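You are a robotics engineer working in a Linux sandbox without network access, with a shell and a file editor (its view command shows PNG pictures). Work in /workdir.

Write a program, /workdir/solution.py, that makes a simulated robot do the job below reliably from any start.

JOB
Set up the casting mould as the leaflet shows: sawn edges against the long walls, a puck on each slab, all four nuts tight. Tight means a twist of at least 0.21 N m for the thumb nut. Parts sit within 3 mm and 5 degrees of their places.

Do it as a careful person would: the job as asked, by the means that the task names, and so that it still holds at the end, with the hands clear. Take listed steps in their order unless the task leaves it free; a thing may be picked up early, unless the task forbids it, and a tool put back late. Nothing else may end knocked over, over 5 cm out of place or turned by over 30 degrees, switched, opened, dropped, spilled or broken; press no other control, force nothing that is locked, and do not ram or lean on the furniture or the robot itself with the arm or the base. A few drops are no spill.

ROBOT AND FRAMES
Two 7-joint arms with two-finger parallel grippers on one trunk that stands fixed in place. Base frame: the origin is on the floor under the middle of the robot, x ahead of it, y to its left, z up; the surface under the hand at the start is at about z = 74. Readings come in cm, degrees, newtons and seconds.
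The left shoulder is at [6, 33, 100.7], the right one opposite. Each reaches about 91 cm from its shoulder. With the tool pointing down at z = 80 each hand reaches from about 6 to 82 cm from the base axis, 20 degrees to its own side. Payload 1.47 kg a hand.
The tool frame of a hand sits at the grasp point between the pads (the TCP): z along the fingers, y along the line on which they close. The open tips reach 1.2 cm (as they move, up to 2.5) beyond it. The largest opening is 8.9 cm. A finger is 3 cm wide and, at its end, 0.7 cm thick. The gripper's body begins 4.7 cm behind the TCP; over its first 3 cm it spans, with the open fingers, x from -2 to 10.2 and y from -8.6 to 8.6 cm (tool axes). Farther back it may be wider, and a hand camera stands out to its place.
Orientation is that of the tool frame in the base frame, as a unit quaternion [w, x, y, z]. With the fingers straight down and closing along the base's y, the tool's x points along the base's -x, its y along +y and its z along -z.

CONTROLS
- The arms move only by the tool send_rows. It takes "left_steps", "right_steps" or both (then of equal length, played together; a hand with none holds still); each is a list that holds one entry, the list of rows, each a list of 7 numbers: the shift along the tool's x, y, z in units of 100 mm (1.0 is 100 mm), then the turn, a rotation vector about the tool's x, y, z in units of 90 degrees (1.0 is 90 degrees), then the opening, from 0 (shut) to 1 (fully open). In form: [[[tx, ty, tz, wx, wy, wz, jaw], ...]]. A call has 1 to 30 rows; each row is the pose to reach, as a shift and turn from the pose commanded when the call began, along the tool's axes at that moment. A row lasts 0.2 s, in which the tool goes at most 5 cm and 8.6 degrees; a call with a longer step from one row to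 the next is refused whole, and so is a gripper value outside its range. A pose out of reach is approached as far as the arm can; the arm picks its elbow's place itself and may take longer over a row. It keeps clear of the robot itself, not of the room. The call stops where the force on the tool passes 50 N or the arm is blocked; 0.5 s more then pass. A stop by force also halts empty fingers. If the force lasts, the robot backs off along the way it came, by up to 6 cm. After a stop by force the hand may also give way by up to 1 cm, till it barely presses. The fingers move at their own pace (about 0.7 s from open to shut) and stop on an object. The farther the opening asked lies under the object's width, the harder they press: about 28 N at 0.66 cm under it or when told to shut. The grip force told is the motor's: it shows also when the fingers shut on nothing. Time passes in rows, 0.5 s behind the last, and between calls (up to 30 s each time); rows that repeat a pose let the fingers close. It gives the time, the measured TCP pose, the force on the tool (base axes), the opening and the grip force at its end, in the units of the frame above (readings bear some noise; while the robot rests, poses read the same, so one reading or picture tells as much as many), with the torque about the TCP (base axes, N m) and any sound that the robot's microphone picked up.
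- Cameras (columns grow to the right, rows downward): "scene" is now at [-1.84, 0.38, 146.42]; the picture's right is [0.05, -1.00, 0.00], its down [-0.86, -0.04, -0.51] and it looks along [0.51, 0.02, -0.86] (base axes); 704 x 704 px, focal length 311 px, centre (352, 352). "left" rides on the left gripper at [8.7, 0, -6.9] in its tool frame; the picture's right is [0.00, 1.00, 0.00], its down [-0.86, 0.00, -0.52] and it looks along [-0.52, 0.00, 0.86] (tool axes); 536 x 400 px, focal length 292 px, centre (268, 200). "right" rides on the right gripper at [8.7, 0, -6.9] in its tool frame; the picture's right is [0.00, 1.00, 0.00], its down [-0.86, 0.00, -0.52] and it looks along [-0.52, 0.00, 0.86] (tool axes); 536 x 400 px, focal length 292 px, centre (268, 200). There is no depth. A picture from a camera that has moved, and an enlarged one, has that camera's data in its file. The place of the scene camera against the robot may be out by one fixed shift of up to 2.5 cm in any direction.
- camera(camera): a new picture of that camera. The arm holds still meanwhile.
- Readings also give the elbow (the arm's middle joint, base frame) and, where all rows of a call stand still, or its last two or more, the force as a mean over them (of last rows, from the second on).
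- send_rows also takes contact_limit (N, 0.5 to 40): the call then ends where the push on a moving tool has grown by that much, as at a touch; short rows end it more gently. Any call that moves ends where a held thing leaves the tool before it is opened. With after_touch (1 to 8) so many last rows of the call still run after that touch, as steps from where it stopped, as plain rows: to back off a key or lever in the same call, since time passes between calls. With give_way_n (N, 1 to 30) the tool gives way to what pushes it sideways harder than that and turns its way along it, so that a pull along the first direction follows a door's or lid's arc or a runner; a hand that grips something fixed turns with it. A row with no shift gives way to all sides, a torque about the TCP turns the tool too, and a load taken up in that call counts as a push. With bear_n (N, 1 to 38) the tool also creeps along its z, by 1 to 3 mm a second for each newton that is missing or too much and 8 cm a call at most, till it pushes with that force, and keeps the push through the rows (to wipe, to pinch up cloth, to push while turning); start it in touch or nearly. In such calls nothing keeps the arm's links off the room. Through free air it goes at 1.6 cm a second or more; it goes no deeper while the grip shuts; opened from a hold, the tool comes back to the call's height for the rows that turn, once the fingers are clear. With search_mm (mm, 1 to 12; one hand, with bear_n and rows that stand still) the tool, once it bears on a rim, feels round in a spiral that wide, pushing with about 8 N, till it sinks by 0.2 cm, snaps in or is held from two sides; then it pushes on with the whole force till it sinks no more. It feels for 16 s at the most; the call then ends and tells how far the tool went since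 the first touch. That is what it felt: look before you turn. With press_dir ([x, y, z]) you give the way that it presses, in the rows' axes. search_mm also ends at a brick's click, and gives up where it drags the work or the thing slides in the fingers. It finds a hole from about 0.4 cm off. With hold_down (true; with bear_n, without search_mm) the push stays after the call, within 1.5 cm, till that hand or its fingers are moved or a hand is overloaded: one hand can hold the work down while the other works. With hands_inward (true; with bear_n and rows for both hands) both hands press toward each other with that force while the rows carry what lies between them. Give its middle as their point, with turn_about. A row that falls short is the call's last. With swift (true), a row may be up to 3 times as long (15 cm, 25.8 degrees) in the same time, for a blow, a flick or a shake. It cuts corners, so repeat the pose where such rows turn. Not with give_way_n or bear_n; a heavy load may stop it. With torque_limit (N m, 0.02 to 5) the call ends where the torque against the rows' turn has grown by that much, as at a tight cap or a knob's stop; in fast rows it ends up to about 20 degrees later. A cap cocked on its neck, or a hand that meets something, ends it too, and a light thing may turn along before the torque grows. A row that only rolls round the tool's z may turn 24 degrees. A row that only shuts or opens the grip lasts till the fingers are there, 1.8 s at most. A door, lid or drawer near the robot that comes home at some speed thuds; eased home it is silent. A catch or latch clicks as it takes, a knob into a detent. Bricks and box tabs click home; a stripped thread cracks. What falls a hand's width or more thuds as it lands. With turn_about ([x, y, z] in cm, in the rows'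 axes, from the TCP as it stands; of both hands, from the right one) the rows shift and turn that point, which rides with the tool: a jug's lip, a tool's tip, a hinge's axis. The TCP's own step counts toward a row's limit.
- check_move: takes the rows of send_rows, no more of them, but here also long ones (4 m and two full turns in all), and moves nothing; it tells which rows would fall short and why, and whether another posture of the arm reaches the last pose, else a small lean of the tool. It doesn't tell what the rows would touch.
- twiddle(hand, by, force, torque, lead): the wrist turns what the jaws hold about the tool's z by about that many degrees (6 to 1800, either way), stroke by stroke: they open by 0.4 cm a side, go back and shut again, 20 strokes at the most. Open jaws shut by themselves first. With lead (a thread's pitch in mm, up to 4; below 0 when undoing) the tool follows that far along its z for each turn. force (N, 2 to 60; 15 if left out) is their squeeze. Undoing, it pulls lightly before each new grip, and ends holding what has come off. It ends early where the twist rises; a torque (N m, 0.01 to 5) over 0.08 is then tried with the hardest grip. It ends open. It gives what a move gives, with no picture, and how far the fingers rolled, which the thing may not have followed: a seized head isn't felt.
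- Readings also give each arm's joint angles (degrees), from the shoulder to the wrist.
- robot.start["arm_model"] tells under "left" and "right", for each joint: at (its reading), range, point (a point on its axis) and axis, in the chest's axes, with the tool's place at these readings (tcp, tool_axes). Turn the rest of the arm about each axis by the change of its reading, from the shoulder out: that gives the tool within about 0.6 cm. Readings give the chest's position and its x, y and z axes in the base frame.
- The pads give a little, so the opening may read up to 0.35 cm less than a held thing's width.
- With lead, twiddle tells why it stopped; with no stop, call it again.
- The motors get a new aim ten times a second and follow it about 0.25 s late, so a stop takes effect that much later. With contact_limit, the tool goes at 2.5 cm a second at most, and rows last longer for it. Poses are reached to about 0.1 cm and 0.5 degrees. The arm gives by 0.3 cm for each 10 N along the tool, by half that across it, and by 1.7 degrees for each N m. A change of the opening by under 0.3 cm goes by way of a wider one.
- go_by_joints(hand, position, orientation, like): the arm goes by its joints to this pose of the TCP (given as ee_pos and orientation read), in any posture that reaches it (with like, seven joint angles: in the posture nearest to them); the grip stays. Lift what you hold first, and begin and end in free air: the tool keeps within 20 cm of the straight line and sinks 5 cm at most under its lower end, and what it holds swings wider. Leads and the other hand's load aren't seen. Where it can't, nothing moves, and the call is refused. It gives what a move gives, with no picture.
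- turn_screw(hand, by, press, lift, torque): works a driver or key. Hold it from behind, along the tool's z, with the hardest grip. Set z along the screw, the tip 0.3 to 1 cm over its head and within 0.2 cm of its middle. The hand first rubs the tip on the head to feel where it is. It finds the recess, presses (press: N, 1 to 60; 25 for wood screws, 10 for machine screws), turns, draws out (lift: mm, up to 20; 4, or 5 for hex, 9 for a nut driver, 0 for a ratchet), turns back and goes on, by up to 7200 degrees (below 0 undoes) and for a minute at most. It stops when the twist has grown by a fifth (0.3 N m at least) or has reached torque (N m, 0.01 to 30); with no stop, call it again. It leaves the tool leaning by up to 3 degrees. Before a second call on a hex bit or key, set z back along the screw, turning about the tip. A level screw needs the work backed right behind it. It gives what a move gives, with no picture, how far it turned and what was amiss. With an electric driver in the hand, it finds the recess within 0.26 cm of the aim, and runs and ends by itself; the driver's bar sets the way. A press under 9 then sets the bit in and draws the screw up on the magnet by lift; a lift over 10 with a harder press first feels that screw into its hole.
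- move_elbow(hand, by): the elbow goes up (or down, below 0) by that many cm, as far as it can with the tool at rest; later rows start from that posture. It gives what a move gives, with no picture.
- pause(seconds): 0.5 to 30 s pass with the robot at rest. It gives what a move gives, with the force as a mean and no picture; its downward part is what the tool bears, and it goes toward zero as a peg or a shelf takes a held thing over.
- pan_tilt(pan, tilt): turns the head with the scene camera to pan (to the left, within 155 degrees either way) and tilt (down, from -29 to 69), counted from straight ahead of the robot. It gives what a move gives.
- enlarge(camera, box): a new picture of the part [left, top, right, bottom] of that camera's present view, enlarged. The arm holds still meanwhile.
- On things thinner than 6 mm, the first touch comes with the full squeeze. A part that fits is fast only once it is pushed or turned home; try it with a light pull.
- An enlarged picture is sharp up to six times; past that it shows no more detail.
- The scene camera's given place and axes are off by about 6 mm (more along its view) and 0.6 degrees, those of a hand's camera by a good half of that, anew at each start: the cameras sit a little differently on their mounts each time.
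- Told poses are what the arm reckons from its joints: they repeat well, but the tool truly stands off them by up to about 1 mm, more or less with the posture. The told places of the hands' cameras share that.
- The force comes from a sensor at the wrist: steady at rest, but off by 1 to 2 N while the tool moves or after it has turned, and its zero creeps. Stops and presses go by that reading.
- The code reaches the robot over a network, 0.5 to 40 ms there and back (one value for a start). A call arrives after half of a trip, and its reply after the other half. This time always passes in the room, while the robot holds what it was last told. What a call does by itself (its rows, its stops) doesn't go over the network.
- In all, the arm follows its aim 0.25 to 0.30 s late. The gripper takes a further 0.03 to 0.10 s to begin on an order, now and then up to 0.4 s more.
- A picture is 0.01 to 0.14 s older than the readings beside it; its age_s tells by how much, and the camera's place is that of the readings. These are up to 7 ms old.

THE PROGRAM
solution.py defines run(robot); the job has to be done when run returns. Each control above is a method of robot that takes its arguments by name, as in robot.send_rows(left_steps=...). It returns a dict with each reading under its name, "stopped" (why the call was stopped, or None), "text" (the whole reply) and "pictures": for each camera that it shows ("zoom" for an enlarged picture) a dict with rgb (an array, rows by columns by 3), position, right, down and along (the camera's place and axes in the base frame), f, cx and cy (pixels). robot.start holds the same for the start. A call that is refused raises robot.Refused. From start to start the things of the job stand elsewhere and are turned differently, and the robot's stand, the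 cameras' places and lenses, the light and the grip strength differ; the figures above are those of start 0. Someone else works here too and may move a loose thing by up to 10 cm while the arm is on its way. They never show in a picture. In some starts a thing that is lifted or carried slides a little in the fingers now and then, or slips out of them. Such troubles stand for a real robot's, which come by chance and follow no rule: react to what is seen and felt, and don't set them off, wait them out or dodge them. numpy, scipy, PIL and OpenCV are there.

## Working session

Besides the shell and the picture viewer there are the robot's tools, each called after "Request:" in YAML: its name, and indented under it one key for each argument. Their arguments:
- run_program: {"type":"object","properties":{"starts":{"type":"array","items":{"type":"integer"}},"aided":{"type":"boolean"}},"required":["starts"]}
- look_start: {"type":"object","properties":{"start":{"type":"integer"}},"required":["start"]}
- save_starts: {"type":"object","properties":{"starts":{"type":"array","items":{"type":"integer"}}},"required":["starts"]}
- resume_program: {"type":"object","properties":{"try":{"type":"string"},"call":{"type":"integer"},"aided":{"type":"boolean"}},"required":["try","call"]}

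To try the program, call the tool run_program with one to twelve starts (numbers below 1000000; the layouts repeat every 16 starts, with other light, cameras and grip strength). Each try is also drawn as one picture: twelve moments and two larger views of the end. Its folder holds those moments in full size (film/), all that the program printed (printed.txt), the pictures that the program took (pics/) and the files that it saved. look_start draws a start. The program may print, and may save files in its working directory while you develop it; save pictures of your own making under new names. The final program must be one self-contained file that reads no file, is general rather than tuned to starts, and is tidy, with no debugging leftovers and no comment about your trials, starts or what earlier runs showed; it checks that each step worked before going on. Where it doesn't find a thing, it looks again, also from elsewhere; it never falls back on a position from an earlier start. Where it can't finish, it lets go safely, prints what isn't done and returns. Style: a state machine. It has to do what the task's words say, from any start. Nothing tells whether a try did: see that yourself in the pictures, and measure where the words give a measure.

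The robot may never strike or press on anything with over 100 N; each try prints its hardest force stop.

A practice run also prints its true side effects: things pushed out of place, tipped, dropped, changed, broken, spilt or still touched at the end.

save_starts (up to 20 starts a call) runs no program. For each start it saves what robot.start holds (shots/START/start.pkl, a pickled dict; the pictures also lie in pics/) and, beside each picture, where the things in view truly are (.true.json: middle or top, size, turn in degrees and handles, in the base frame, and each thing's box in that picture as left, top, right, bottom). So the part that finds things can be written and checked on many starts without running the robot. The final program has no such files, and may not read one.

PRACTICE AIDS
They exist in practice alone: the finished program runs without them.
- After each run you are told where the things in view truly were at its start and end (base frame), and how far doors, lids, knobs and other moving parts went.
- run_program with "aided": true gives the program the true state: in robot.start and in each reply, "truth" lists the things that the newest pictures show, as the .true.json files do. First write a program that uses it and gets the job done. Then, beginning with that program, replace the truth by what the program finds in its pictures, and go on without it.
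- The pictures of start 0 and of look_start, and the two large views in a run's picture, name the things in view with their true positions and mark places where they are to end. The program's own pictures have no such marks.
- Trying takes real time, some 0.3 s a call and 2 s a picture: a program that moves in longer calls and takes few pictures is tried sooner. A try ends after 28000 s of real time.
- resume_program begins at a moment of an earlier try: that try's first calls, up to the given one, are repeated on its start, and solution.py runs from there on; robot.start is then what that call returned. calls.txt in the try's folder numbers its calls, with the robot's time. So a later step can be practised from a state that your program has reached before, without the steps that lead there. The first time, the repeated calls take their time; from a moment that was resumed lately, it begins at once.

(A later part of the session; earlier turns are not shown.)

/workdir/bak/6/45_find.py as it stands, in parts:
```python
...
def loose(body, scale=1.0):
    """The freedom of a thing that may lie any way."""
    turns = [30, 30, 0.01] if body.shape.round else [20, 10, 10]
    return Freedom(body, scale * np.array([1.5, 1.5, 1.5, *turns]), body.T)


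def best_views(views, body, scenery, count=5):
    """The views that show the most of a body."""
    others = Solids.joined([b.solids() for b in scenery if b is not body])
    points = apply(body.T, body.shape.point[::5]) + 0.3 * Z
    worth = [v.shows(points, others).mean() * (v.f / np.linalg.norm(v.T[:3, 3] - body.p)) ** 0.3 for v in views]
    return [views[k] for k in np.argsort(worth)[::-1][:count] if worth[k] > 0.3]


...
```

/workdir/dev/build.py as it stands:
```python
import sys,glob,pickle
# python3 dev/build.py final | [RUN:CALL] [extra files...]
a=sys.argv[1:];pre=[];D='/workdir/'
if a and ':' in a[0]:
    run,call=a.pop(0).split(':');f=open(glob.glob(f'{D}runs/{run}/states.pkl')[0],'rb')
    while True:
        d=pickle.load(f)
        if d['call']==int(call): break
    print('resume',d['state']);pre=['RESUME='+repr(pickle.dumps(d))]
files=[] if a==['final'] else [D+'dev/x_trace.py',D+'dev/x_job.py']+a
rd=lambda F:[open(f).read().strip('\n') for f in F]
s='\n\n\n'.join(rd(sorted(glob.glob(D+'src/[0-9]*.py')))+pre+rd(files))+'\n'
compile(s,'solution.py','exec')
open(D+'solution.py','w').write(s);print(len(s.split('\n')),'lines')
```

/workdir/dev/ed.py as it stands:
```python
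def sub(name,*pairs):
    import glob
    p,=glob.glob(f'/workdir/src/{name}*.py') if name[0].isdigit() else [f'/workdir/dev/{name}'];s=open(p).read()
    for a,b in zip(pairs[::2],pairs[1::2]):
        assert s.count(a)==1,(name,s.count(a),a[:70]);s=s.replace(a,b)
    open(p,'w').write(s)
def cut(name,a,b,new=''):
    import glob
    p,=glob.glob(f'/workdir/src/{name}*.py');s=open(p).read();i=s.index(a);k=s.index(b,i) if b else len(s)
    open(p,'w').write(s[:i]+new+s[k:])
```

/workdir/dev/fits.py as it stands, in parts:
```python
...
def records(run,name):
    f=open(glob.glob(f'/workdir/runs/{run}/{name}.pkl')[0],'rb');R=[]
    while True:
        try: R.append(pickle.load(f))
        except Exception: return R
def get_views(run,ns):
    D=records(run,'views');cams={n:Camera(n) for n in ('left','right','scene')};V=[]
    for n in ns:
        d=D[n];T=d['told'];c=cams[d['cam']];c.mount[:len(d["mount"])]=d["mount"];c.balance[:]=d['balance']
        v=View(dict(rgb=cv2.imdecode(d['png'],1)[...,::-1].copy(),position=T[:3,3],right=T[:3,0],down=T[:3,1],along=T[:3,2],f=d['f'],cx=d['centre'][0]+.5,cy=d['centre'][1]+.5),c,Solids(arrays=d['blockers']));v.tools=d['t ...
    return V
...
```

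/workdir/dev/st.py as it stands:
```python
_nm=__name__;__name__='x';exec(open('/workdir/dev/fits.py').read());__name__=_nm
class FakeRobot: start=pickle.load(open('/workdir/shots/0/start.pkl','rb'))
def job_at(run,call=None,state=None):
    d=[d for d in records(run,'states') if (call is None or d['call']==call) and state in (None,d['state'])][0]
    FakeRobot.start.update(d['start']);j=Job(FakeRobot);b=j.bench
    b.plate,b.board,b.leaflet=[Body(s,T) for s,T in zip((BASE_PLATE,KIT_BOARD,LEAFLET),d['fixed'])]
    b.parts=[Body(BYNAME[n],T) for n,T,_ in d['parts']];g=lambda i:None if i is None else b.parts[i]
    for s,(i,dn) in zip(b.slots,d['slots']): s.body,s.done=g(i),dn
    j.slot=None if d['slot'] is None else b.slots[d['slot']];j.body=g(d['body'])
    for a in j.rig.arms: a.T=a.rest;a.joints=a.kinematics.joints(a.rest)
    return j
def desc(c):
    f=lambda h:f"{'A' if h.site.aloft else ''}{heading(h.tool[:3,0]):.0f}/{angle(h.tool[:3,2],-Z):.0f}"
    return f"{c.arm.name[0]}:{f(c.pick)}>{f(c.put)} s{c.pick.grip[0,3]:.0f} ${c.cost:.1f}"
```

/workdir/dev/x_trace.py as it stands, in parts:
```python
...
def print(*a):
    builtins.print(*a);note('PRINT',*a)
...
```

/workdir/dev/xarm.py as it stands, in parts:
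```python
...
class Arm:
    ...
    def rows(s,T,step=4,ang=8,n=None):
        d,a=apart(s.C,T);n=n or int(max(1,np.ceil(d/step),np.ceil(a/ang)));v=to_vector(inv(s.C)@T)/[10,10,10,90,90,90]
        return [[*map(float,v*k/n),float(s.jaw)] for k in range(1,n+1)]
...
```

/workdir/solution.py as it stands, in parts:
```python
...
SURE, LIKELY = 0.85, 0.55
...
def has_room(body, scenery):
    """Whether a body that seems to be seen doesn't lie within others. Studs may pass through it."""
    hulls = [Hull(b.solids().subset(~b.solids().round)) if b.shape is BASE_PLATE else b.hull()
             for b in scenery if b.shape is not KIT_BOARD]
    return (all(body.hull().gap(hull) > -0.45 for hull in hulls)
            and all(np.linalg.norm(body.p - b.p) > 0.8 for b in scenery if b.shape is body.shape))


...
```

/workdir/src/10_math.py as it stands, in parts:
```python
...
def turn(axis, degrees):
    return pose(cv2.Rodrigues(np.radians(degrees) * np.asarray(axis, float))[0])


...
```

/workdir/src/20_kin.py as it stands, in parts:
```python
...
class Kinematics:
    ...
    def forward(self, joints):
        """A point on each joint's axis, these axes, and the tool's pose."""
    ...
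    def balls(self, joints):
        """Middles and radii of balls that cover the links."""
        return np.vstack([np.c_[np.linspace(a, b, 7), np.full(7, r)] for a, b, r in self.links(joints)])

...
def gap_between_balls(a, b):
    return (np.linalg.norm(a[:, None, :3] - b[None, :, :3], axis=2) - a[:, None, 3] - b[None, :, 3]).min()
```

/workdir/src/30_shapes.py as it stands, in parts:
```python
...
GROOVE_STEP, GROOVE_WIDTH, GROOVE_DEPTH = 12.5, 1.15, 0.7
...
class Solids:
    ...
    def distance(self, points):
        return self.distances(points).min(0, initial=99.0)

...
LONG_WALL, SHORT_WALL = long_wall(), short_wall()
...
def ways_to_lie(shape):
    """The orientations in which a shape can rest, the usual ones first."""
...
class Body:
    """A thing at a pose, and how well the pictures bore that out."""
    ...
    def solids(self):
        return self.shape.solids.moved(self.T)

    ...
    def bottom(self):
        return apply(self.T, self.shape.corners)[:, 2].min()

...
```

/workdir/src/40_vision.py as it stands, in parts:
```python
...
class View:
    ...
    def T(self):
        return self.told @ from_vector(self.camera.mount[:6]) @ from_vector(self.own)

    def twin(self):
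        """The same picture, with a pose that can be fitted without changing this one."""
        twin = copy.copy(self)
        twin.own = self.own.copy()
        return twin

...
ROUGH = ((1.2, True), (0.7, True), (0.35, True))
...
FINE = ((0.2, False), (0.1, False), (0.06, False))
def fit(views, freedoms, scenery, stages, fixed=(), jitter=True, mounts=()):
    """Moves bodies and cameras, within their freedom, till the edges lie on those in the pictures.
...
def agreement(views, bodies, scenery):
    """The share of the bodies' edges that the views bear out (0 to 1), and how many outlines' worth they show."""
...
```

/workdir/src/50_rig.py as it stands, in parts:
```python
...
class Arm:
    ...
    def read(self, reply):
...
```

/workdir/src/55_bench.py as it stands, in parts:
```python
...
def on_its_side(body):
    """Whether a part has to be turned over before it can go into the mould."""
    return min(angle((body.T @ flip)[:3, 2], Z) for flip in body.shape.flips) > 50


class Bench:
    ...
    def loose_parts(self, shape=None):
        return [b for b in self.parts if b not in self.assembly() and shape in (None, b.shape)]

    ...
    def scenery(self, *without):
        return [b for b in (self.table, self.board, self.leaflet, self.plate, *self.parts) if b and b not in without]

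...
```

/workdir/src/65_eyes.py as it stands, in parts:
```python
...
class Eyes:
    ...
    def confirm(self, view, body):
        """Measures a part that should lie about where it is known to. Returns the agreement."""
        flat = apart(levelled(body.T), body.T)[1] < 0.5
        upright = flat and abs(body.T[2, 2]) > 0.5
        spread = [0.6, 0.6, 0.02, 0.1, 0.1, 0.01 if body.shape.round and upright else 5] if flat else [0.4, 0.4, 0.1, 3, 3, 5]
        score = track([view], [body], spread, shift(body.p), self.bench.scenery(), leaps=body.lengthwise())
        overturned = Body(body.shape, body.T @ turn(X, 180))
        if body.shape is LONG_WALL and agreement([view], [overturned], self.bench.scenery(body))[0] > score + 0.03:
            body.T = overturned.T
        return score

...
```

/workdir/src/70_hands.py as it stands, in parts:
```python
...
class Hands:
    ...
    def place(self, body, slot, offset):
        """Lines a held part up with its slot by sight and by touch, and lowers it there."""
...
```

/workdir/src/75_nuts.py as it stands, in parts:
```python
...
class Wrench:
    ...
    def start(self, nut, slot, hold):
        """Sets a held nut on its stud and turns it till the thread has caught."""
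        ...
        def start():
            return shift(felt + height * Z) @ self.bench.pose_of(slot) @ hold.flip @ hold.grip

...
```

```bash
cd /workdir; cat runs/021_start14/probe.txt | head -24; echo; for r in 6 7 9 15 48 56; do grep '^C' runs/021_start$r/probe.txt; done | awk '{split($2,a,":"); s=""; for(i=3;i<=NF;i++){split($i,b,":"); d=(a[1]-b[1]+540)%360-180; s=s" "d":"b[2]-a[2]} print s}' | head -24
```

```text
C -154:-2 -155:4 -158:6 -161:9 -164:10 -166:13 -169:21 -170:17 -172:18 -174:26 -176:24 -177:19 -179:34
U -179:1
B -179:-1 -174:-18 -168:-10 -162:-4 -156:-4 -150:-2 -144:-1 -138:1 -132:1 -126:-1 -120:-2 -114:-3
F -118:-3 -122:-1 -126:1 -130:3 -134:5 -138:5 -142:5 -146:7 -150:4 -154:9 -158:10 -162:13 -166:17 -170:17 -174:22 -177:32 179:39 176:31
P 40 6 12 6 12
C nan:1 nan:10 nan:5 nan:7 nan:17 nan:15 nan:25 nan:24 nan:32 nan:26 nan:31 nan:37
U nan:-0
B nan:-3 nan:-18 nan:-8 nan:-4 nan:-4 nan:-5 nan:-1 nan:3 nan:0 nan:3 nan:4 nan:2
F nan:-0 nan:2 nan:3 nan:1 nan:3 nan:3 nan:3 nan:6 nan:6 nan:8 nan:11 nan:14 nan:12 nan:20 nan:21 nan:34 nan:30 nan:40
P 29 31 25 1 8
C nan:-3 nan:13 nan:27 nan:22 nan:18 nan:17 nan:33
U nan:-2
B nan:-15 nan:-11 nan:-12 nan:-5 nan:-6 nan:-1 nan:-1 nan:-4 nan:-4 nan:-3 nan:-3 nan:-4
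F nan:-5 nan:-5 nan:-5 nan:-3 nan:-3 nan:-4 nan:-2 nan:-1 nan:-1 nan:-1 nan:3 nan:5 nan:3 nan:8 nan:12 nan:15 nan:22 nan:20
P 8 0 16 20 14
C nan:2 nan:13 nan:19 nan:8 nan:12 nan:3 nan:5 nan:16 nan:17 nan:31 nan:27 nan:12 nan:18 nan:32 nan:30 nan:29 nan:39
U nan:0
B nan:-22 nan:-15 nan:-6 nan:-7 nan:-7 nan:-2 nan:-1 nan:3 nan:4 nan:-1 nan:1 nan:-2
F nan:-0 nan:-0 nan:-0 nan:3 nan:2 nan:1 nan:2 nan:2 nan:2 nan:6 nan:3 nan:10 nan:12 nan:15 nan:20 nan:23 nan:31 nan:31
P 23 4 1 6 17
 0:13 0:15 0:8 0:1 0:5 0:18 0:18 0:30 0:28 0:30 0:31 0:32 0:39
 0:11 0:14 0:29 0:41
 0:6 0:13 0:14 0:25 0:20 0:25 0:21 0:21 0:40
 3:20 5:15 6:12 6:14 6:15 6:14 7:7 7:-2 7:9 8:20 9:28 11:29 12:21 14:23 15:41
 0:2 0:2 0:3 0:2 0:0 0:0 0:3 0:-1 0:0 0:3 0:-1 0:8 0:2 0:4
 0:19 0:20 0:16 0:22 0:26 0:29 0:28 0:33 0:21 0:24 0:45
 0:-4 0:2 0:1 0:5 0:4 0:6 0:5 0:4 0:2 0:7 0:3 0:6 0:10 0:11
 0:20 0:28 0:16 0:11 0:11 0:9 0:5 0:-4 0:24 0:23 0:26 0:18 0:37
 0:2 3:18 5:21 6:18 8:16 10:29 12:27 13:18 15:29 17:27 18:33 19:43
 0:17 0:17 0:20 0:17 0:11 0:14 0:10 0:11 0:18 0:23 0:30 0:25 0:35
 0:15 0:22 0:32 0:22 0:28 0:22 0:30 0:38
 0:20 0:19 0:20 0:27 0:19 0:23 0:38
 0:14 0:19 0:13 0:24 0:17 0:23 0:27 0:37
 2:20 4:18 6:20 7:26 9:23 10:18 12:32 13:27 14:38
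 0:23 0:22 0:26 0:33 0:32 0:26 0:23 0:28 0:32 0:34
 0:19 0:23 0:22 0:16 0:19 0:13 0:5 0:11 0:-1 0:12 0:25 0:21 0:28 0:30 0:26 0:26 0:33 0:31 0:16
 0:16 0:30 0:34
 0:21 0:13 0:22 0:25 0:27 0:23 0:26 0:37
 1:9 1:4 3:8 5:11 7:21 9:24 10:24 12:19 14:16 16:28 17:39
 0:18 0:26 0:28 0:17 0:35
 1:15 1:8 1:5 1:4 1:18 3:8 6:15 8:16 10:25 12:22 13:36
 0:23 0:24 0:18 0:27 0:23 0:34 0:42
 0:20 0:13 0:14 0:21 0:22 0:14 0:8 0:2 0:-2 0:0 0:16 0:24 0:36
 4:2 7:0 10:4 13:3 16:1 19:5 22:6 25:6 28:6 31:4 34:4 37:12 40:8 43:12 46:10
```

```bash
cd /workdir; dev/sm 021_start10 0 130; W=200 dev/tr 021_start10 53 70 | grep track; dev/sm 021_start48 1000 1100; n=$(grep -m1 "fell short" runs/021_start48/trace.txt | sed -E 's/#([0-9]+).*/\1/'); W=330 dev/tr 021_start48 $((n-5)) $n q
```

```text
== 021_start10 [surv#7] m94w
#53 88s flwall l:180/24>-80/0 s-3 $4.9 75 [seek#56]
#67 144s flwall l:-0/24>-80/0 s3 $4.9 85 [seek#77]
#88 188s flwall l:-180/24>-80/0 s-3 $4.9 75 [seek#92]
#103 224s flwall l:-180/24>-80/0 s-3 $4.9 75 [seek#107]
#118 260s flwall l:-180/24>-80/0 s-3 $4.9 73 [seek#122]
#53 88s track base plate 1 v [2, 9, 10, 15, 16] 0.94 d [0. 0 0 0 0 -0.]
#56 126s track long wall 1 v [18] 0.75 d [0.02 -0.1 -0.02 0.02 0.12 0.01]
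== 021_start48 m73w 87w 93w 91w 90w 94w 65wv135 68wv135 69wv135 64wv135 71w 59wv135 88w 88w 87w
#1021 1989s nrtnut r:169/45>165/45 s-2 $1.7
  !!#1026 a move fell short [put_#1026] [surv#1029] m75w 86w 95w 90w 88w 95w 66wv150 68wv150 71w 65wv150 56wv150 62wv150 88w 84w 87w
#1074 2093s nrtnut r:169/30>165/60 s-2 $1.9
  !!#1076 a move fell short [put_#1076] [surv#1079]
#867 1697s > r 2r p [44.42 1.24 91.52] f [-0.5 -0.2 0.2] t [0.02 -0.06 -0.01] gap 8.88 0.0 q [0 10 38 118 10 49 -77]
#867 1697s STATE choose near left thumb nut wall 4390 cpu 98
#867 1697s STATE approach near right thumb nut wall 4390 cpu 99 r:169/38>165/52 s-1 $1.1
#868 1699s > r 4r p [44.46 1.25 91.64] f [0. -0.2 0.4] t [0.02 0.02 0.01] gap 8.88 0.1 q [0 10 38 118 10 49 -77]
#869 1699s REFUSED go_by_joints was refused: it found no way there; nothing moved
#870 1702s > r go_by_joints {'hand': 'right'} p [35.03 -55.96 101.68] f [0.2 -0.2 0.3] t [0.01 0.06 0.01] gap 8.88 0.0 q [-6 -30 -31 134 -7 66 -52]
#871 1702s REFUSED go_by_joints was refused: it found no way there; nothing moved
#872 1708s > r 29r p [21.71 9.52 84.02] f [-0.5 -0.3 -0.2] t [0.06 -0.04 0.06] gap 8.88 0.0 q [48 19 38 122 -49 67 -41] right hand out of reach, approached as far as the arm can: row 24 (row 24: the arm would meet the other arm; short by 0.8 cm and 2.0 degrees)
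#872 1708s PRINT Trouble: a move fell short
#872 1708s STATE put_back near right thumb nut wall 4402 cpu 99
#872 1708s STATE let_go near right thumb nut wall 4402 cpu 99
#872 1708s STATE begin near right thumb nut wall 4402 cpu 99
```

```bash
cd /workdir; python3 - <<'E'
import glob,numpy as np
for f in sorted(glob.glob('runs/021_*/probe.txt')):
    L=[l.split() for l in open(f) if l.strip()]
    for i,l in enumerate(L):
        if l[0]=='U' and i+2<len(L):
            g=lambda l:np.array([[float(v) for v in x.split(':')] for x in l[1:]])
            C,U,B,F=g(L[i-1]),g(l),g(L[i+1]),g(L[i+2]);c=C[1:,1]-C[0,1]
            print(f[14:16],'C',c[-4:].astype(int),'B',(B[:3,1]-U[0,1]).astype(int),'F',(F[-4:,1]-U[0,1]).astype(int), '' if np.isnan(U[0,0]) else int((U[0,0]-F[-1,0]+180)%360-180))
E
```

```text
14 C [28 26 21 36] B [ -2 -19 -11] F [21 31 38 30] 5
14 C [31 25 30 36] B [ -3 -18  -8] F [21 34 30 40] 
14 C [25 21 20 36] B [-13  -9 -10] F [14 17 24 22] 
14 C [30 28 27 37] B [-22 -15  -6] F [20 23 31 31] 
15 C [23 28 32 34] B [-27 -22 -11] F [38 14 21 13] 
15 C [16 30 34] B [-26 -26 -17] F [17 29 40 23] 
15 C [27 23 26 37] B [-11  -5  -9] F [40 41 34 23] 
15 C [19 16 28 39] B [ -5 -21 -14] F [25 42 39 23] 5
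48 C [26 28 17 35] B [-18 -10  -8] F [11 13 19 15] 
48 C [16 25 22 36] B [-13 -20 -11] F [24 17 30 40] 5
48 C [27 23 34 42] B [-15 -11  -1] F [26 26 20 20] 
56 C [ 0 16 24 36] B [-25  -9  -5] F [ 5  9  9 18] 
56 C [22 33 28 34] B [-20 -24 -13] F [ 8  9 18 22] -8
56 C [32 31 32 37] B [-21 -26  -8] F [10 27 34 34] 
56 C [28 33 32 46] B [-13 -20  -9] F [10 16 28 30] 
6/ C [30 31 32 39] B [-19 -12  -7] F [15 19 27 31] 
6/ C [11 14 29 41] B [-10  -4  -3] F [ 7 10 14 25] 
6/ C [25 21 21 40] B [ -2   3 -21] F [32 25 38 24] 
6/ C [29 21 23 41] B [-27 -10  -5] F [18 17 16 33] 0
7/ C [33 21 24 45] B [ -8  -6 -36] F [35 34 56 31] 
7/ C [23 26 18 37] B [-25 -14 -11] F [18 28 27 51] 
7/ C [29 27 33 43] B [ -1 -18 -33] F [42 52 51 40] 5
7/ C [23 30 25 35] B [-23 -15 -10] F [19 25 24 43] 
9/ C [28 22 30 38] B [-14 -11  -5] F [54 49 26 31] 
9/ C [27 19 23 38] B [  5 -13 -16] F [20 47 34 58] 
9/ C [17 23 27 37] B [-10  -8 -25] F [10 50 43 44] 
9/ C [18 32 27 38] B [ -4   9 -31] F [30 31 44 37] 10
```

```bash
cd /workdir; export OMP_NUM_THREADS=1 OPENBLAS_NUM_THREADS=1; S=1 C=2 python3 dev/fits.py 021_start10 18,19,20,21; grep -n "def identify" -A32 src/45_find.py; grep -n "^def find(" -A28 src/45_find.py; grep -n "^LONG_WALL" -B6 -A4 src/30_shapes.py
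```

```text
173:def identify(views, shape, place, scenery):
174-    """Tries each way in which the shape may lie at a place. Returns the body that fits best."""
175-    scenery = [b for b in scenery if b.solids().distance(place[None, :3, 3])[0] < shape.half[0] + 8]
176-    best = Body(shape, place, 0.0)
177-    views = best_views(views, best, scenery)
178-
179-    def better(T, stages):
180-        body, twins = Body(shape, T), [view.twin() for view in views]
181-        fit(views, [loose(body)], scenery, stages, jitter=False)
182-        fit(twins, [loose(body, 0.3)], scenery, FINE[:2])
183-        body.score = agreement(twins, [body], scenery)[0]
184-        return body if body.score > best.score else best
185-
186-    for number, way in enumerate(ways_to_lie(shape) if views else ()):
187-        if best.score > SURE and number % (1 if len(shape.flips) == 4 or shape.round else 2) == 0:
188-            break
189-        best = better(place @ way, ROUGH + FINE[:1])
190-    if shape is LONG_WALL and best.score > LIKELY:
191-        best = better(best.T @ turn(X, 180), FINE[:1])
192-    return best
193-
194-
195-def has_room(body, scenery):
196-    """Whether a body that seems to be seen doesn't lie within others. Studs may pass through it."""
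197-    hulls = [Hull(b.solids().subset(~b.solids().round)) if b.shape is BASE_PLATE else b.hull()
198-             for b in scenery if b.shape is not KIT_BOARD]
199-    return (all(body.hull().gap(hull) > -0.45 for hull in hulls)
200-            and all(np.linalg.norm(body.p - b.p) > 0.8 for b in scenery if b.shape is body.shape))
201-
202-
203-def find(views, shape, scenery, area, count):
204-    """Up to `count` more things of a shape, within an area given as two corners and a top."""
205-    found = []
203:def find(views, shape, scenery, area, count):
204-    """Up to `count` more things of a shape, within an area given as two corners and a top."""
205-    found = []
206-    for place in likely_places(views, shape, scenery, area, count + 3):
207-        if sum(b.score > SURE - 0.1 for b in found) >= count:
208-            break
209-        body = identify(views, shape, place, scenery + found)
210-        if body.score > LIKELY and has_room(body, scenery):
211-            found = [b for b in found if b.score >= body.score or body.hull().gap(b.hull()) > -0.01]
212-            found += [body] if has_room(body, found) else []
213-    return sorted(found, key=lambda b: -b.score)[:count]
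214-
215-
216-def find_leaflet(view, plate, board):
217-    """The leaflet, from the corners of the largest white patch behind the board, or None."""
218-    white = np.uint8((view.mask("white") > 0.5) & (silhouettes(view, [board, plate]) == 0))
219-    for operation, size in ((cv2.MORPH_CLOSE, 3), (cv2.MORPH_OPEN, 5)):
220-        white = cv2.morphologyEx(white, operation, np.ones((size, size)))
221-    count, labels, stats, _ = cv2.connectedComponentsWithStats(white)
222-    if count < 2:
223-        return None
224-    pixels = np.argwhere(labels == 1 + stats[1:, cv2.CC_STAT_AREA].argmax())[:, ::-1]
225-    corners = pixels[(pixels @ [[-1, 1, 1, -1], [-1, -1, 1, 1]]).argmax(0)]
226-
227-    def placed(q):
228-        return shift(q[0], q[1], TABLE_TOP) @ turn(Z, q[2])
229-
230-    result = least_squares(lambda q: np.ravel(view.project(apply(placed(q), LEAFLET.face)) - corners) * 100 / view.f,
231-                           [board.p[0] + BOARD[1], board.p[1], 0], loss="soft_l1", f_scale=0.5)
362-
363-
364-def gripper(gap):
365-    return gripper_at(round(10 * float(np.clip(gap, 0, FULL_GAP))))
366-
367-
368:LONG_WALL, SHORT_WALL = long_wall(), short_wall()
369-RED_SLAB, YELLOW_SLAB = slab("red"), slab("yellow")
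370-PUCK, BAR, NUT = puck(), clamp_bar(), thumb_nut()
371-BASE_PLATE, KIT_BOARD, LEAFLET = base_plate(), kit_board(), leaflet()
372-TABLE = Shape("table", None, [block(15, 130, -100, 100, -4, 0)])
```

View /workdir/m.png

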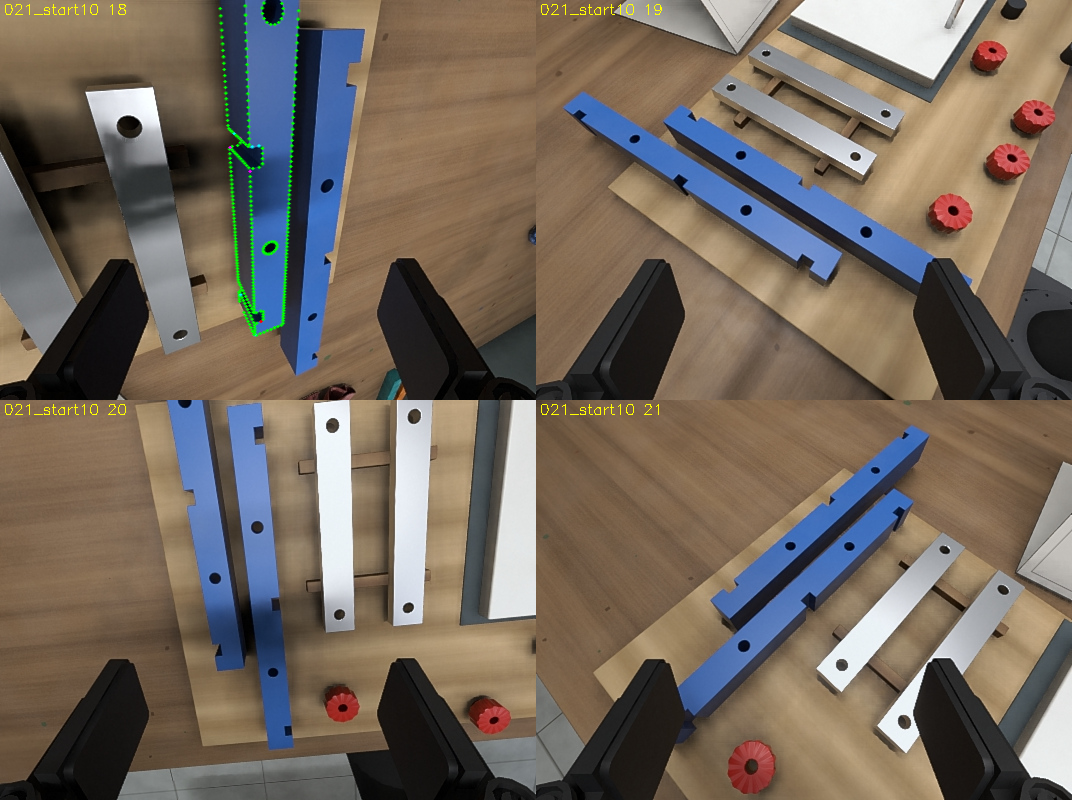

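```bash
cd /workdir; grep -n "^def agreement" -A32 src/40_vision.py; grep -n "^def long_wall" -A22 src/30_shapes.py; grep -n "^class Shape" -A28 src/30_shapes.py; sed -n 1,30p dev/fits.py | cut -c1-200
```

```text
282:def agreement(views, bodies, scenery):
283-    """The share of the bodies' edges that the views bear out (0 to 1), and how many outlines' worth they show."""
284-    shares = []
285-    for by_colour, tolerance in ((True, 0.15), (False, 0.07)):
286-        outlines = [Outline(v, b, scenery, by_colour).search(1.5 * tolerance + b.shape.chamfer / 2) for v in views for b in bodies]
287-        shown = sum(o.length.sum() for o in outlines)
288-        shares.append(sum(o.matched(tolerance + o.body.shape.chamfer / 2) for o in outlines) / (shown + 0.5))
289-    return np.mean(shares), sum(o.length.sum() / (o.whole + 1e-6) for o in outlines)
290-
291-
292-def track(views, bodies, spread, frame, scenery, enough=0.85, leaps=()):
293-    """Fits bodies that move as one, from near by and if need be from further off. Returns their agreement.
294-
295-    `leaps` are larger shifts that they may have made.
296-    """
297-    start, tries = [b.T for b in bodies], []
298-    ways = [(stages, np.zeros(3)) for stages in (FINE, ROUGH[1:] + FINE, WIDE + FINE, ((2.0, True),) + ROUGH + FINE)]
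299-    for stages, leap in ways + [(WIDE + FINE, leap) for leap in leaps]:
300-        for body, T in zip(bodies, start):
301-            body.T = shift(leap) @ T
302-        fit(views, [Freedom(bodies, spread, frame)], scenery, stages, jitter=False)
303-        doubt = 0.02 * bool(tries) + 0.04 * min(1, bodies[0].moved_since(start[0]))
304-        tries.append((agreement(views, bodies, scenery)[0] - doubt, [b.T for b in bodies]))
305-        if tries[-1][0] > enough:
306-            break
307-    score, poses = max(tries, key=lambda pair: pair[0])
308-    for body, T in zip(bodies, poses):
309-        body.T = T
310-    return score
228:def long_wall():
229-    x, y, z = 14.5, 1.2, 1.7
230-    floor = y - GROOVE_DEPTH
231-    outline, sides, cuts = [(-x, y), (-x, -y), (x, -y), (x, y)], [1, 1, 1, 1], [x]
232-    for middle in (GROOVE_STEP, 0, -GROOVE_STEP):
233-        a, b = middle + GROOVE_WIDTH / 2, middle - GROOVE_WIDTH / 2
234-        outline += [(a, y), (a, floor), (b, floor), (b, y)]
235-        sides += [-1, -1, -1, 1]
236-        cuts += [a, b]
237-    ribs = [block(a, b, -y, y, -z, z) for a, b in np.reshape(cuts + [-x], (-1, 2))]
238-    shape = Shape("long wall", "blue", [block(-x, x, -y, floor, -z, z)] + ribs).same_when_flipped(Y)
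239-    shape.prism(outline, -z, z, 2 * y, sides=sides).bevelled(0.03)
240-    return shape.hole(STUD_Y, HOLE_RADIUS, -z, z).hole(-STUD_Y, HOLE_RADIUS, -z, z)
241-
242-
243-def clamp_bar():
244-    x, y, z = 9.0, 1.3, 0.6
245-    shape = Shape("clamp bar", "steel", [block(-x, x, -y, y, -z, z)]).same_when_flipped(X, Y, Z)
246-    shape.prism(rectangle(-x, x, -y, y), -z, z, 2 * y, sides=0).bevelled(0.04)
247-    return shape.hole(STUD_X, HOLE_RADIUS, -z, z).hole(-STUD_X, HOLE_RADIUS, -z, z)
248-
249-
250-def slab(colour):
134:class Shape:
135-    """What a thing is made of (solids) and what can be seen of it (points along its edges).
136-
137-    Each edge point has its tangent and, for both faces that meet there, the normal, the extent and
138-    whether the face has the thing's colour. Points with a radius lie on the axis of a round edge.
139-    Long edges count for less than their length, so that ends, holes and grooves have a say.
140-    """
141-
142-    def __init__(self, name, colour, solids, spacing=0.3):
143-        self.name, self.colour, self.spacing = name, colour, spacing
144-        self.solids = Solids(solids)
145-        self.corners = self.solids.corners()
146-        self.half = np.abs(self.corners).max(0)
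147-        self.round = bool(self.solids.round.all())
148-        self.flips, self.chamfer = [np.eye(4)], 0.0
149-        self.rows = np.zeros((0, 18))
150-
151-    point = property(lambda self: self.rows[:, 0:3])
152-    tangent = property(lambda self: self.rows[:, 3:6])
153-    normals = property(lambda self: self.rows[:, 6:12].reshape(-1, 2, 3))
154-    extents = property(lambda self: self.rows[:, 12:14])
155-    tinted = property(lambda self: self.rows[:, 14:16] > 0)
156-    radius = property(lambda self: self.rows[:, 16])
157-    length = property(lambda self: self.rows[:, 17])
158-
159-    @functools.cached_property
160-    def hull(self):
161-        return Hull(self.solids, np.vstack([self.corners, self.point[::2]]))
162-
# fits.py RUN view[,view..] : draws the recorded fits
_k=__name__;__name__="__main__";exec(open("/workdir/dev/env.py").read());__name__=_k
BYNAME.update({'table':TABLE,'leaflet':LEAFLET})
def records(run,name):
    f=open(glob.glob(f'/workdir/runs/{run}/{name}.pkl')[0],'rb');R=[]
    while True:
        try: R.append(pickle.load(f))
        except Exception: return R
def get_views(run,ns):
    D=records(run,'views');cams={n:Camera(n) for n in ('left','right','scene')};V=[]
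    for n in ns:
        d=D[n];T=d['told'];c=cams[d['cam']];c.mount[:len(d["mount"])]=d["mount"];c.balance[:]=d['balance']
        v=View(dict(rgb=cv2.imdecode(d['png'],1)[...,::-1].copy(),position=T[:3,3],right=T[:3,0],down=T[:3,1],along=T[:3,2],f=d['f'],cx=d['centre'][0]+.5,cy=d['centre'][1]+.5),c,Solids(arrays=d['block
    return V
mk=lambda L:[Body(BYNAME[n],T) for n,T in L]
if __name__=='__main__':
    ims=[];a=sys.argv[1:];sc=float(os.environ.get('S',1.3))
    for run,ns in zip(a[::2],a[1::2]):
        F=records(run,'fits')
        for v in get_views(run,[int(x) for x in ns.split(',')]):
            outs=[];R=[r for r in F if v.n in r['views']]
            for r in R[-2:]:
                if 'own' in r: v.own[:]=r['own'][r['views'].index(v.n)]
                B=mk(r['bodies']);S=B+mk(r['scenery'])
                outs+=[Outline(v,b,S).search(.08) for b in B]
            im=draw(v,[] if os.environ.get('RAW') else outs,sc*400/v.size[1]);cv2.putText(im,f'{run} {v.n}',(3,14),0,.5,(255,255,0));ims.append(im)
    sheet(ims,min(len(ims),int(os.environ.get('C',2))))
```

```bash
cd /workdir/dev; export OMP_NUM_THREADS=1 OPENBLAS_NUM_THREADS=1; grep -n "^def best_views" -A10 ../src/45_find.py; cat > t54.py <<'E'
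exec(open('st.py').read())
import copy
def part(keep):
    s=copy.copy(LONG_WALL);s.rows=LONG_WALL.rows[keep].copy();s.rows[:,17]=0.3;return s
L=LONG_WALL;at=np.abs((L.point[:,0]+GROOVE_STEP/2)%GROOVE_STEP-GROOVE_STEP/2)<GROOVE_WIDTH/2+.01
G=part(at&(np.abs(L.tangent[:,2])<.5)&(L.radius==0));print(len(G.rows))
R=[]
for run in sorted(glob.glob('/workdir/runs/019_*')+glob.glob('/workdir/runs/021_*')):
    run=run.split('/')[-1]
    d=[d for d in records(run,'states') if d['state'] in('approach','drag_free')][0]
    j=job_at(run,d['call'],d['state']);b=j.bench;V=get_views(run,range(2,19))
    for w in b.loose_parts(LONG_WALL):
        sc=b.scenery(w);vs=[v.twin() for v in best_views(V[:-2],w,sc)];out=[]
        for vv in (vs,[V[-1]]):
            x=Body(L,w.T);fit(vv,[loose(x,.3)],sc,FINE[:2])
            for sh in (L,G):
                a=[agreement(vv,[Body(sh,T)],sc) for T in (x.T,x.T@turn(X,180))]
                out.append(f'{a[0][0]:.2f}/{a[1][0]:.2f}')
        print(run[4:],'side' if on_its_side(w) else 'up  ',*out)
E
python3 t54.py
```

```text
165:def best_views(views, body, scenery, count=5):
166-    """The views that show the most of a body."""
167-    others = Solids.joined([b.solids() for b in scenery if b is not body])
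168-    points = apply(body.T, body.shape.point[::5]) + 0.3 * Z
169-    worth = [v.shows(points, others).mean() * (v.f / np.linalg.norm(v.T[:3, 3] - body.p)) ** 0.3 for v in views]
170-    return [views[k] for k in np.argsort(worth)[::-1][:count] if worth[k] > 0.3]
171-
172-
173-def identify(views, shape, place, scenery):
174-    """Tries each way in which the shape may lie at a place. Returns the body that fits best."""
175-    scenery = [b for b in scenery if b.solids().distance(place[None, :3, 3])[0] < shape.half[0] + 8]
0
start48 up   0.91/0.80 0.00/0.00 0.87/0.77 0.00/0.00
start48 up   0.93/0.87 0.00/0.00 0.69/0.74 0.00/0.00
start49 up   0.90/0.81 0.00/0.00 0.96/0.67 0.00/0.00
start49 up   0.88/0.82 0.00/0.00 0.98/0.88 0.00/0.00
start50 up   0.97/0.80 0.00/0.00 0.96/0.88 0.00/0.00
start50 up   0.96/0.83 0.00/0.00 0.98/0.88 0.00/0.00
start51 up   0.95/0.72 0.00/0.00 0.92/0.72 0.00/0.00
start51 up   0.94/0.81 0.00/0.00 0.95/0.84 0.00/0.00
start52 up   0.97/0.80 0.00/0.00 0.94/0.92 0.00/0.00
start52 up   0.87/0.79 0.00/0.00 0.83/0.63 0.00/0.00
start53 side 0.94/0.84 0.00/0.00 0.93/0.85 0.00/0.00
start53 up   0.91/0.82 0.00/0.00 0.96/0.87 0.00/0.00
start56 up   0.92/0.83 0.00/0.00 0.94/0.69 0.00/0.00
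start56 up   0.92/0.82 0.00/0.00 0.97/0.88 0.00/0.00
start59 up   0.96/0.83 0.00/0.00 0.98/0.87 0.00/0.00
start59 up   0.93/0.74 0.00/0.00 0.93/0.75 0.00/0.00
start60 up   0.44/0.39 0.00/0.00 0.00/0.00 0.00/0.00
start60 up   0.86/0.76 0.00/0.00 0.00/0.00 0.00/0.00
start61 up   0.91/0.79 0.00/0.00 0.94/0.60 0.00/0.00
start61 up   0.87/0.81 0.00/0.00 0.95/0.89 0.00/0.00
start10 up   0.96/0.83 0.00/0.00 0.75/0.81 0.00/0.00
start10 up   0.94/0.75 0.00/0.00 0.97/0.76 0.00/0.00
start14 up   0.94/0.76 0.00/0.00 0.91/0.88 0.00/0.00
start14 up   0.92/0.86 0.00/0.00 0.98/0.87 0.00/0.00
start15 up   0.98/0.85 0.00/0.00 0.93/0.80 0.00/0.00
start15 up   0.89/0.85 0.00/0.00 0.78/0.85 0.00/0.00
start48 up   0.93/0.87 0.00/0.00 0.68/0.71 0.00/0.00
start48 up   0.91/0.79 0.00/0.00 0.87/0.77 0.00/0.00
start56 up   0.93/0.84 0.00/0.00 0.94/0.70 0.00/0.00
start56 up   0.92/0.82 0.00/0.00 0.97/0.88 0.00/0.00
start6 up   0.98/0.85 0.00/0.00 0.82/0.87 0.00/0.00
start6 side 0.93/0.82 0.00/0.00 0.94/0.84 0.00/0.00
start7 up   0.94/0.83 0.00/0.00 0.95/0.66 0.00/0.00
start7 up   0.84/0.82 0.00/0.00 0.95/0.86 0.00/0.00
start9 up   0.98/0.86 0.00/0.00 0.97/0.91 0.00/0.00
start9 up   0.96/0.79 0.00/0.00 0.95/0.80 0.00/0.00
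```

```bash
cd /workdir/dev; export OMP_NUM_THREADS=1 OPENBLAS_NUM_THREADS=1; sed -n 163,212p ../src/30_shapes.py; grep -n "^class Outline" -A62 ../src/40_vision.py | cut -d- -f2- | grep -n "def matched" -A5
```

```text
    def resting(self, T, level):
        """The pose, raised or lowered till the shape's lowest corner is at a level."""
        return raised(T, level - apply(T, self.corners)[:, 2].min())

    def edge(self, a, b, normals=np.zeros((2, 3)), extents=(9, 9), tinted=(0, 0), radius=0.0):
        a, b = np.array(a, float), np.array(b, float)
        size = np.linalg.norm(b - a)
        n = max(1, round(size / self.spacing))
        worth = min(size, 4 * (size / 4) ** 0.3)
        rest = np.r_[unit(b - a), np.ravel(normals), extents, tinted, radius, worth / n]
        self.rows = np.vstack([self.rows] + [np.r_[a + (b - a) * (k + 0.5) / n, rest] for k in range(n)])

    def prism(self, outline, low, high, breadth, face=1, sides=1, levels=(1, -1)):
        """Edges of an outline (material to its left) that is drawn up from low to high."""
        corners = np.c_[outline, np.zeros(len(outline))]
        steps = np.roll(corners, -1, 0) - corners
        normals, sizes = np.cross(unit(steps), Z), np.linalg.norm(steps, axis=1)
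        sides = np.broadcast_to(sides, len(corners))
        for i, a in enumerate(corners):
            for up in levels:
                lift = Z * (high if up > 0 else low)
                self.edge(a + lift, a + steps[i] + lift, (up * Z, normals[i]), (breadth, high - low),
                          (face, sides[i]) if sides[i] >= 0 else (0, 0))
            if np.cross(normals[i - 1], normals[i])[2] > 0.7:
                self.edge(a + low * Z, a + high * Z, normals[[i - 1, i]], sizes[[i - 1, i]],
                          sides[[i - 1, i]] if min(sides[[i - 1, i]]) >= 0 else (0, 0))
        return self

    def bevelled(self, radius):
        """Rounds off the level edges that the shape has so far."""
        level = np.abs(self.tangent[:, 2]) < 0.5
        self.rows[level, 0:3] -= radius * self.normals[level].sum(1)
        self.rows[level, 16] = radius
        return self

    def hole(self, x, radius, low, high):
        return self.prism(circle(radius, 16)[::-1] + [x, 0], low, high, 0.8, sides=-1)

    def same_when_flipped(self, *axes):
        self.flips += [turn(axis, 180) for axis in axes]
        return self


def circle(radius, n):
    a = np.arange(n) * 2 * np.pi / n
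    return np.c_[np.cos(a), np.sin(a)] * radius / np.cos(np.pi / n)


def rectangle(x0, x1, y0, y1):
    return [(x0, y0), (x1, y0), (x1, y1), (x0, y1)]
```

```bash
cd /workdir/dev; export OMP_NUM_THREADS=1 OPENBLAS_NUM_THREADS=1; python3 - <<'E'
s=open('t54.py').read()
s=s.replace("G=part(at&(np.abs(L.tangent[:,2])<.5)&(L.radius==0));print(len(G.rows))","lev=np.abs(L.tangent[:,2])<.5;front=L.point[:,1]>0;at=np.abs((L.point[:,0]+GROOVE_STEP/2)%GROOVE_STEP-GROOVE_STEP/2)<GROOVE_WIDTH/2+.05\nGS=[part(at&lev&front),part(at&front)]")
s=s.replace("for sh in (L,G)","for sh in GS").replace("{a[0][0]:.2f}/{a[1][0]:.2f}","{100*a[0][0]:.0f}/{100*a[1][0]:.0f}").replace("print(run[4:],'side' if on_its_side(w) else 'up  ',*out)","print(run[9:],'side' if on_its_side(w) else '',*out,end=' | ')")
open('t54.py','w').write(s)
E
python3 t54.py
```

```text
48  48/3 44/8 42/0 43/12 | 48  45/2 46/1 44/0 41/3 | 49  49/3 46/6 45/0 46/2 | 49  49/0 48/2 46/0 47/13 | 50  48/0 48/1 44/0 46/0 | 50  48/1 47/4 46/0 47/14 | 51  49/0 48/4 41/0 40/1 | 51  44/0 42/5 41/0 42/7 | 52  48/0 48/1 32/9 35/31 | 52  47/3 46/5 41/0 41/1 | 53 side 46/6 47/6 41/0 45/0 | 53  46/0 42/4 37/0 41/14 | 56  47/1 47/4 43/0 44/3 | 56  49/0 47/6 44/0 45/3 | 59  47/4 46/6 46/0 47/13 | 59  47/1 47/5 44/0 47/0 | 60  20/2 24/1 0/0 0/0 | 60  37/1 41/5 0/0 0/0 | 61  45/3 46/7 42/0 44/6 | 61  45/1 45/10 40/0 43/24 | 10  48/2 45/6 44/0 47/2 | 10  47/1 43/4 45/2 46/2 | 14  48/1 46/5 35/0 42/0 | 14  49/0 48/8 45/0 46/3 | 15  47/0 47/5 35/0 38/2 | 15  49/0 49/1 19/0 9/0 | 48  47/1 46/1 44/0 42/1 | 48  45/2 43/7 40/0 43/9 | 56  47/1 47/4 43/0 44/4 | 56  49/0 47/5 44/0 45/3 | 6  47/3 47/6 28/0 19/0 | 6 side 44/2 45/2 41/0 45/0 | 7  46/2 46/7 42/0 42/5 | 7  47/0 44/8 41/0 44/14 | 9  48/3 47/6 42/0 44/17 | 9  48/6 49/4 39/0 40/0 | 
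```

```bash
cd /workdir/dev; export OMP_NUM_THREADS=1 OPENBLAS_NUM_THREADS=1; cat > p63.py <<'E'
from ed import *
sub('30','''def clamp_bar():''','''def grooves_of(wall):
    """The wall with no other edges than the notches that its grooves leave in its top and its bottom."""
    shape, off_middle = copy.copy(wall), (wall.point[:, 0] + GROOVE_STEP / 2) % GROOVE_STEP - GROOVE_STEP / 2
    shape.rows = wall.rows[(np.abs(off_middle) < GROOVE_WIDTH / 2 + 0.05) & (wall.point[:, 1] > 0) & (wall.tangent[:, 2] == 0)]
    return shape


def clamp_bar():''','''RED_SLAB, YELLOW_SLAB = ''','''GROOVES = grooves_of(LONG_WALL)
RED_SLAB, YELLOW_SLAB = ''')
cut('45','def identify(','def has_room(','''def check_grooves(views, wall, scenery):
    """Takes a long wall to lie the other way round if its grooves are seen on that side."""
    poses = wall.T, wall.T @ turn(X, 180)
    as_it_is, overturned = (agreement(views, [Body(GROOVES, T)], scenery)[0] for T in poses)
    wall.T = poses[int(overturned > as_it_is + 0.08)]


def identify(views, shape, place, scenery):
    """Tries each way in which the shape may lie at a place. Returns the body that fits best."""
    scenery = [b for b in scenery if b.solids().distance(place[None, :3, 3])[0] < shape.half[0] + 8]
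    best = Body(shape, place, 0.0)
    views = best_views(views, best, scenery)
    for number, way in enumerate(ways_to_lie(shape) if views else ()):
        if best.score > SURE and number % (1 if len(shape.flips) == 4 or shape.round else 2) == 0:
            break
        body, twins = Body(shape, place @ way), [view.twin() for view in views]
        fit(views, [loose(body)], scenery, ROUGH + FINE[:1], jitter=False)
        fit(twins, [loose(body, 0.3)], scenery, FINE[:2])
        if shape is LONG_WALL:
            check_grooves(twins, body, scenery)
        body.score = agreement(twins, [body], scenery)[0]
        best = body if body.score > best.score else best
    return best


''')
cut('65','        overturned = Body(','        return score','''        if body.shape is LONG_WALL:
            check_grooves([view], body, self.bench.scenery(body))
''')
E
python3 p63.py; head -22 ../src/10_math.py; cd ..; python3 dev/build.py final; grep -h "would meet\|would touch\|itself" runs/0{14,17,18,19,21}_*/trace.txt | sed -E 's/.*> ([lr]) .* p (\[[^]]*\]).* q (\[[^]]*\]).*\(row [0-9]+: ([^;]*);.*/\1 \2 \3 \4/; s/ +/ /g' | cut -c1-150 | sort -u | head -20; cd dev; cat > t55.py <<'E'
exec(open('st.py').read())
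j=job_at('021_start48',867,'approach');k=j.rig.right.kinematics
print(k.forward(np.array([48,19,38,122,-49,67,-41.]))[0].round(0)); print(k.balls(np.array([48,19,38,122,-49,67,-41.]))[13:22:2].round(0))
l=j.rig.left;print(l.kinematics.forward(l.rest_joints)[0].round(0), gap_between_balls(k.balls(np.array([48,19,38,122,-49,67,-41.])),l.kinematics.balls(l.rest_joints)))
print(FakeRobot.start['arm_model']['left']['point'][:2])
E
python3 t55.py
```

```text
import collections
import copy
import dataclasses
import functools
import itertools

import cv2
import numpy as np
from scipy import ndimage
from scipy.optimize import least_squares
from scipy.spatial.transform import Rotation

cv2.setNumThreads(1)

# ---------------------------------------------------------------------------
# Poses: 4 x 4 matrices, lengths in cm, angles in degrees
# ---------------------------------------------------------------------------

X, Y, Z = np.eye(3)


def unit(v):
2923 lines
l [ 34.11 -11.99 95.86] [ 41 13 19 103 -4 65 -54] the arm would meet the other arm
r [21.27 15.5 88.78] [ 34 24 56 114 -54 70 -53] the arm would meet the other arm
r [21.33 15.55 88.88] [ 35 24 56 113 -54 71 -53] the arm would meet the other arm
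r [21.5 7.81 84.47] [ 48 20 41 121 -50 74 -36] the arm would meet the other arm
r [21.64 9.8 84.08] [-42 -26 123 124 -15 51 -65] the arm would meet the other arm
r [21.71 9.52 84.02] [ 48 19 38 122 -49 67 -41] the arm would meet the other arm
r [21.74 9.86 84.13] [-41 -27 122 125 -15 50 -66] the arm would meet the other arm
[[  6. -33. 101.]
 [  6. -33. 101.]
 [  6. -33. 101.]
 [ 13. -21. 127.]
 [ 11.   8. 108.]
 [ 11.   8. 108.]
 [ 22.   9.  84.]]
[[ 11.   8. 108.   7.]
 [ 11.   9. 107.   6.]
 [ 10.  12. 106.   6.]
 [  9.  14. 105.   6.]
 [  9.  15. 105.   4.]]
[[  6.  33. 101.]
 [  6.  33. 101.]
 [  6.  33. 101.]
 [ -5.  35. 128.]
 [ 25.  53. 125.]
 [ 25.  53. 125.]
 [ 35.  56. 102.]] 6.255582461589565
[[6.0, 33.0, 0.0], [6.0, 33.0, 0.0]]
```

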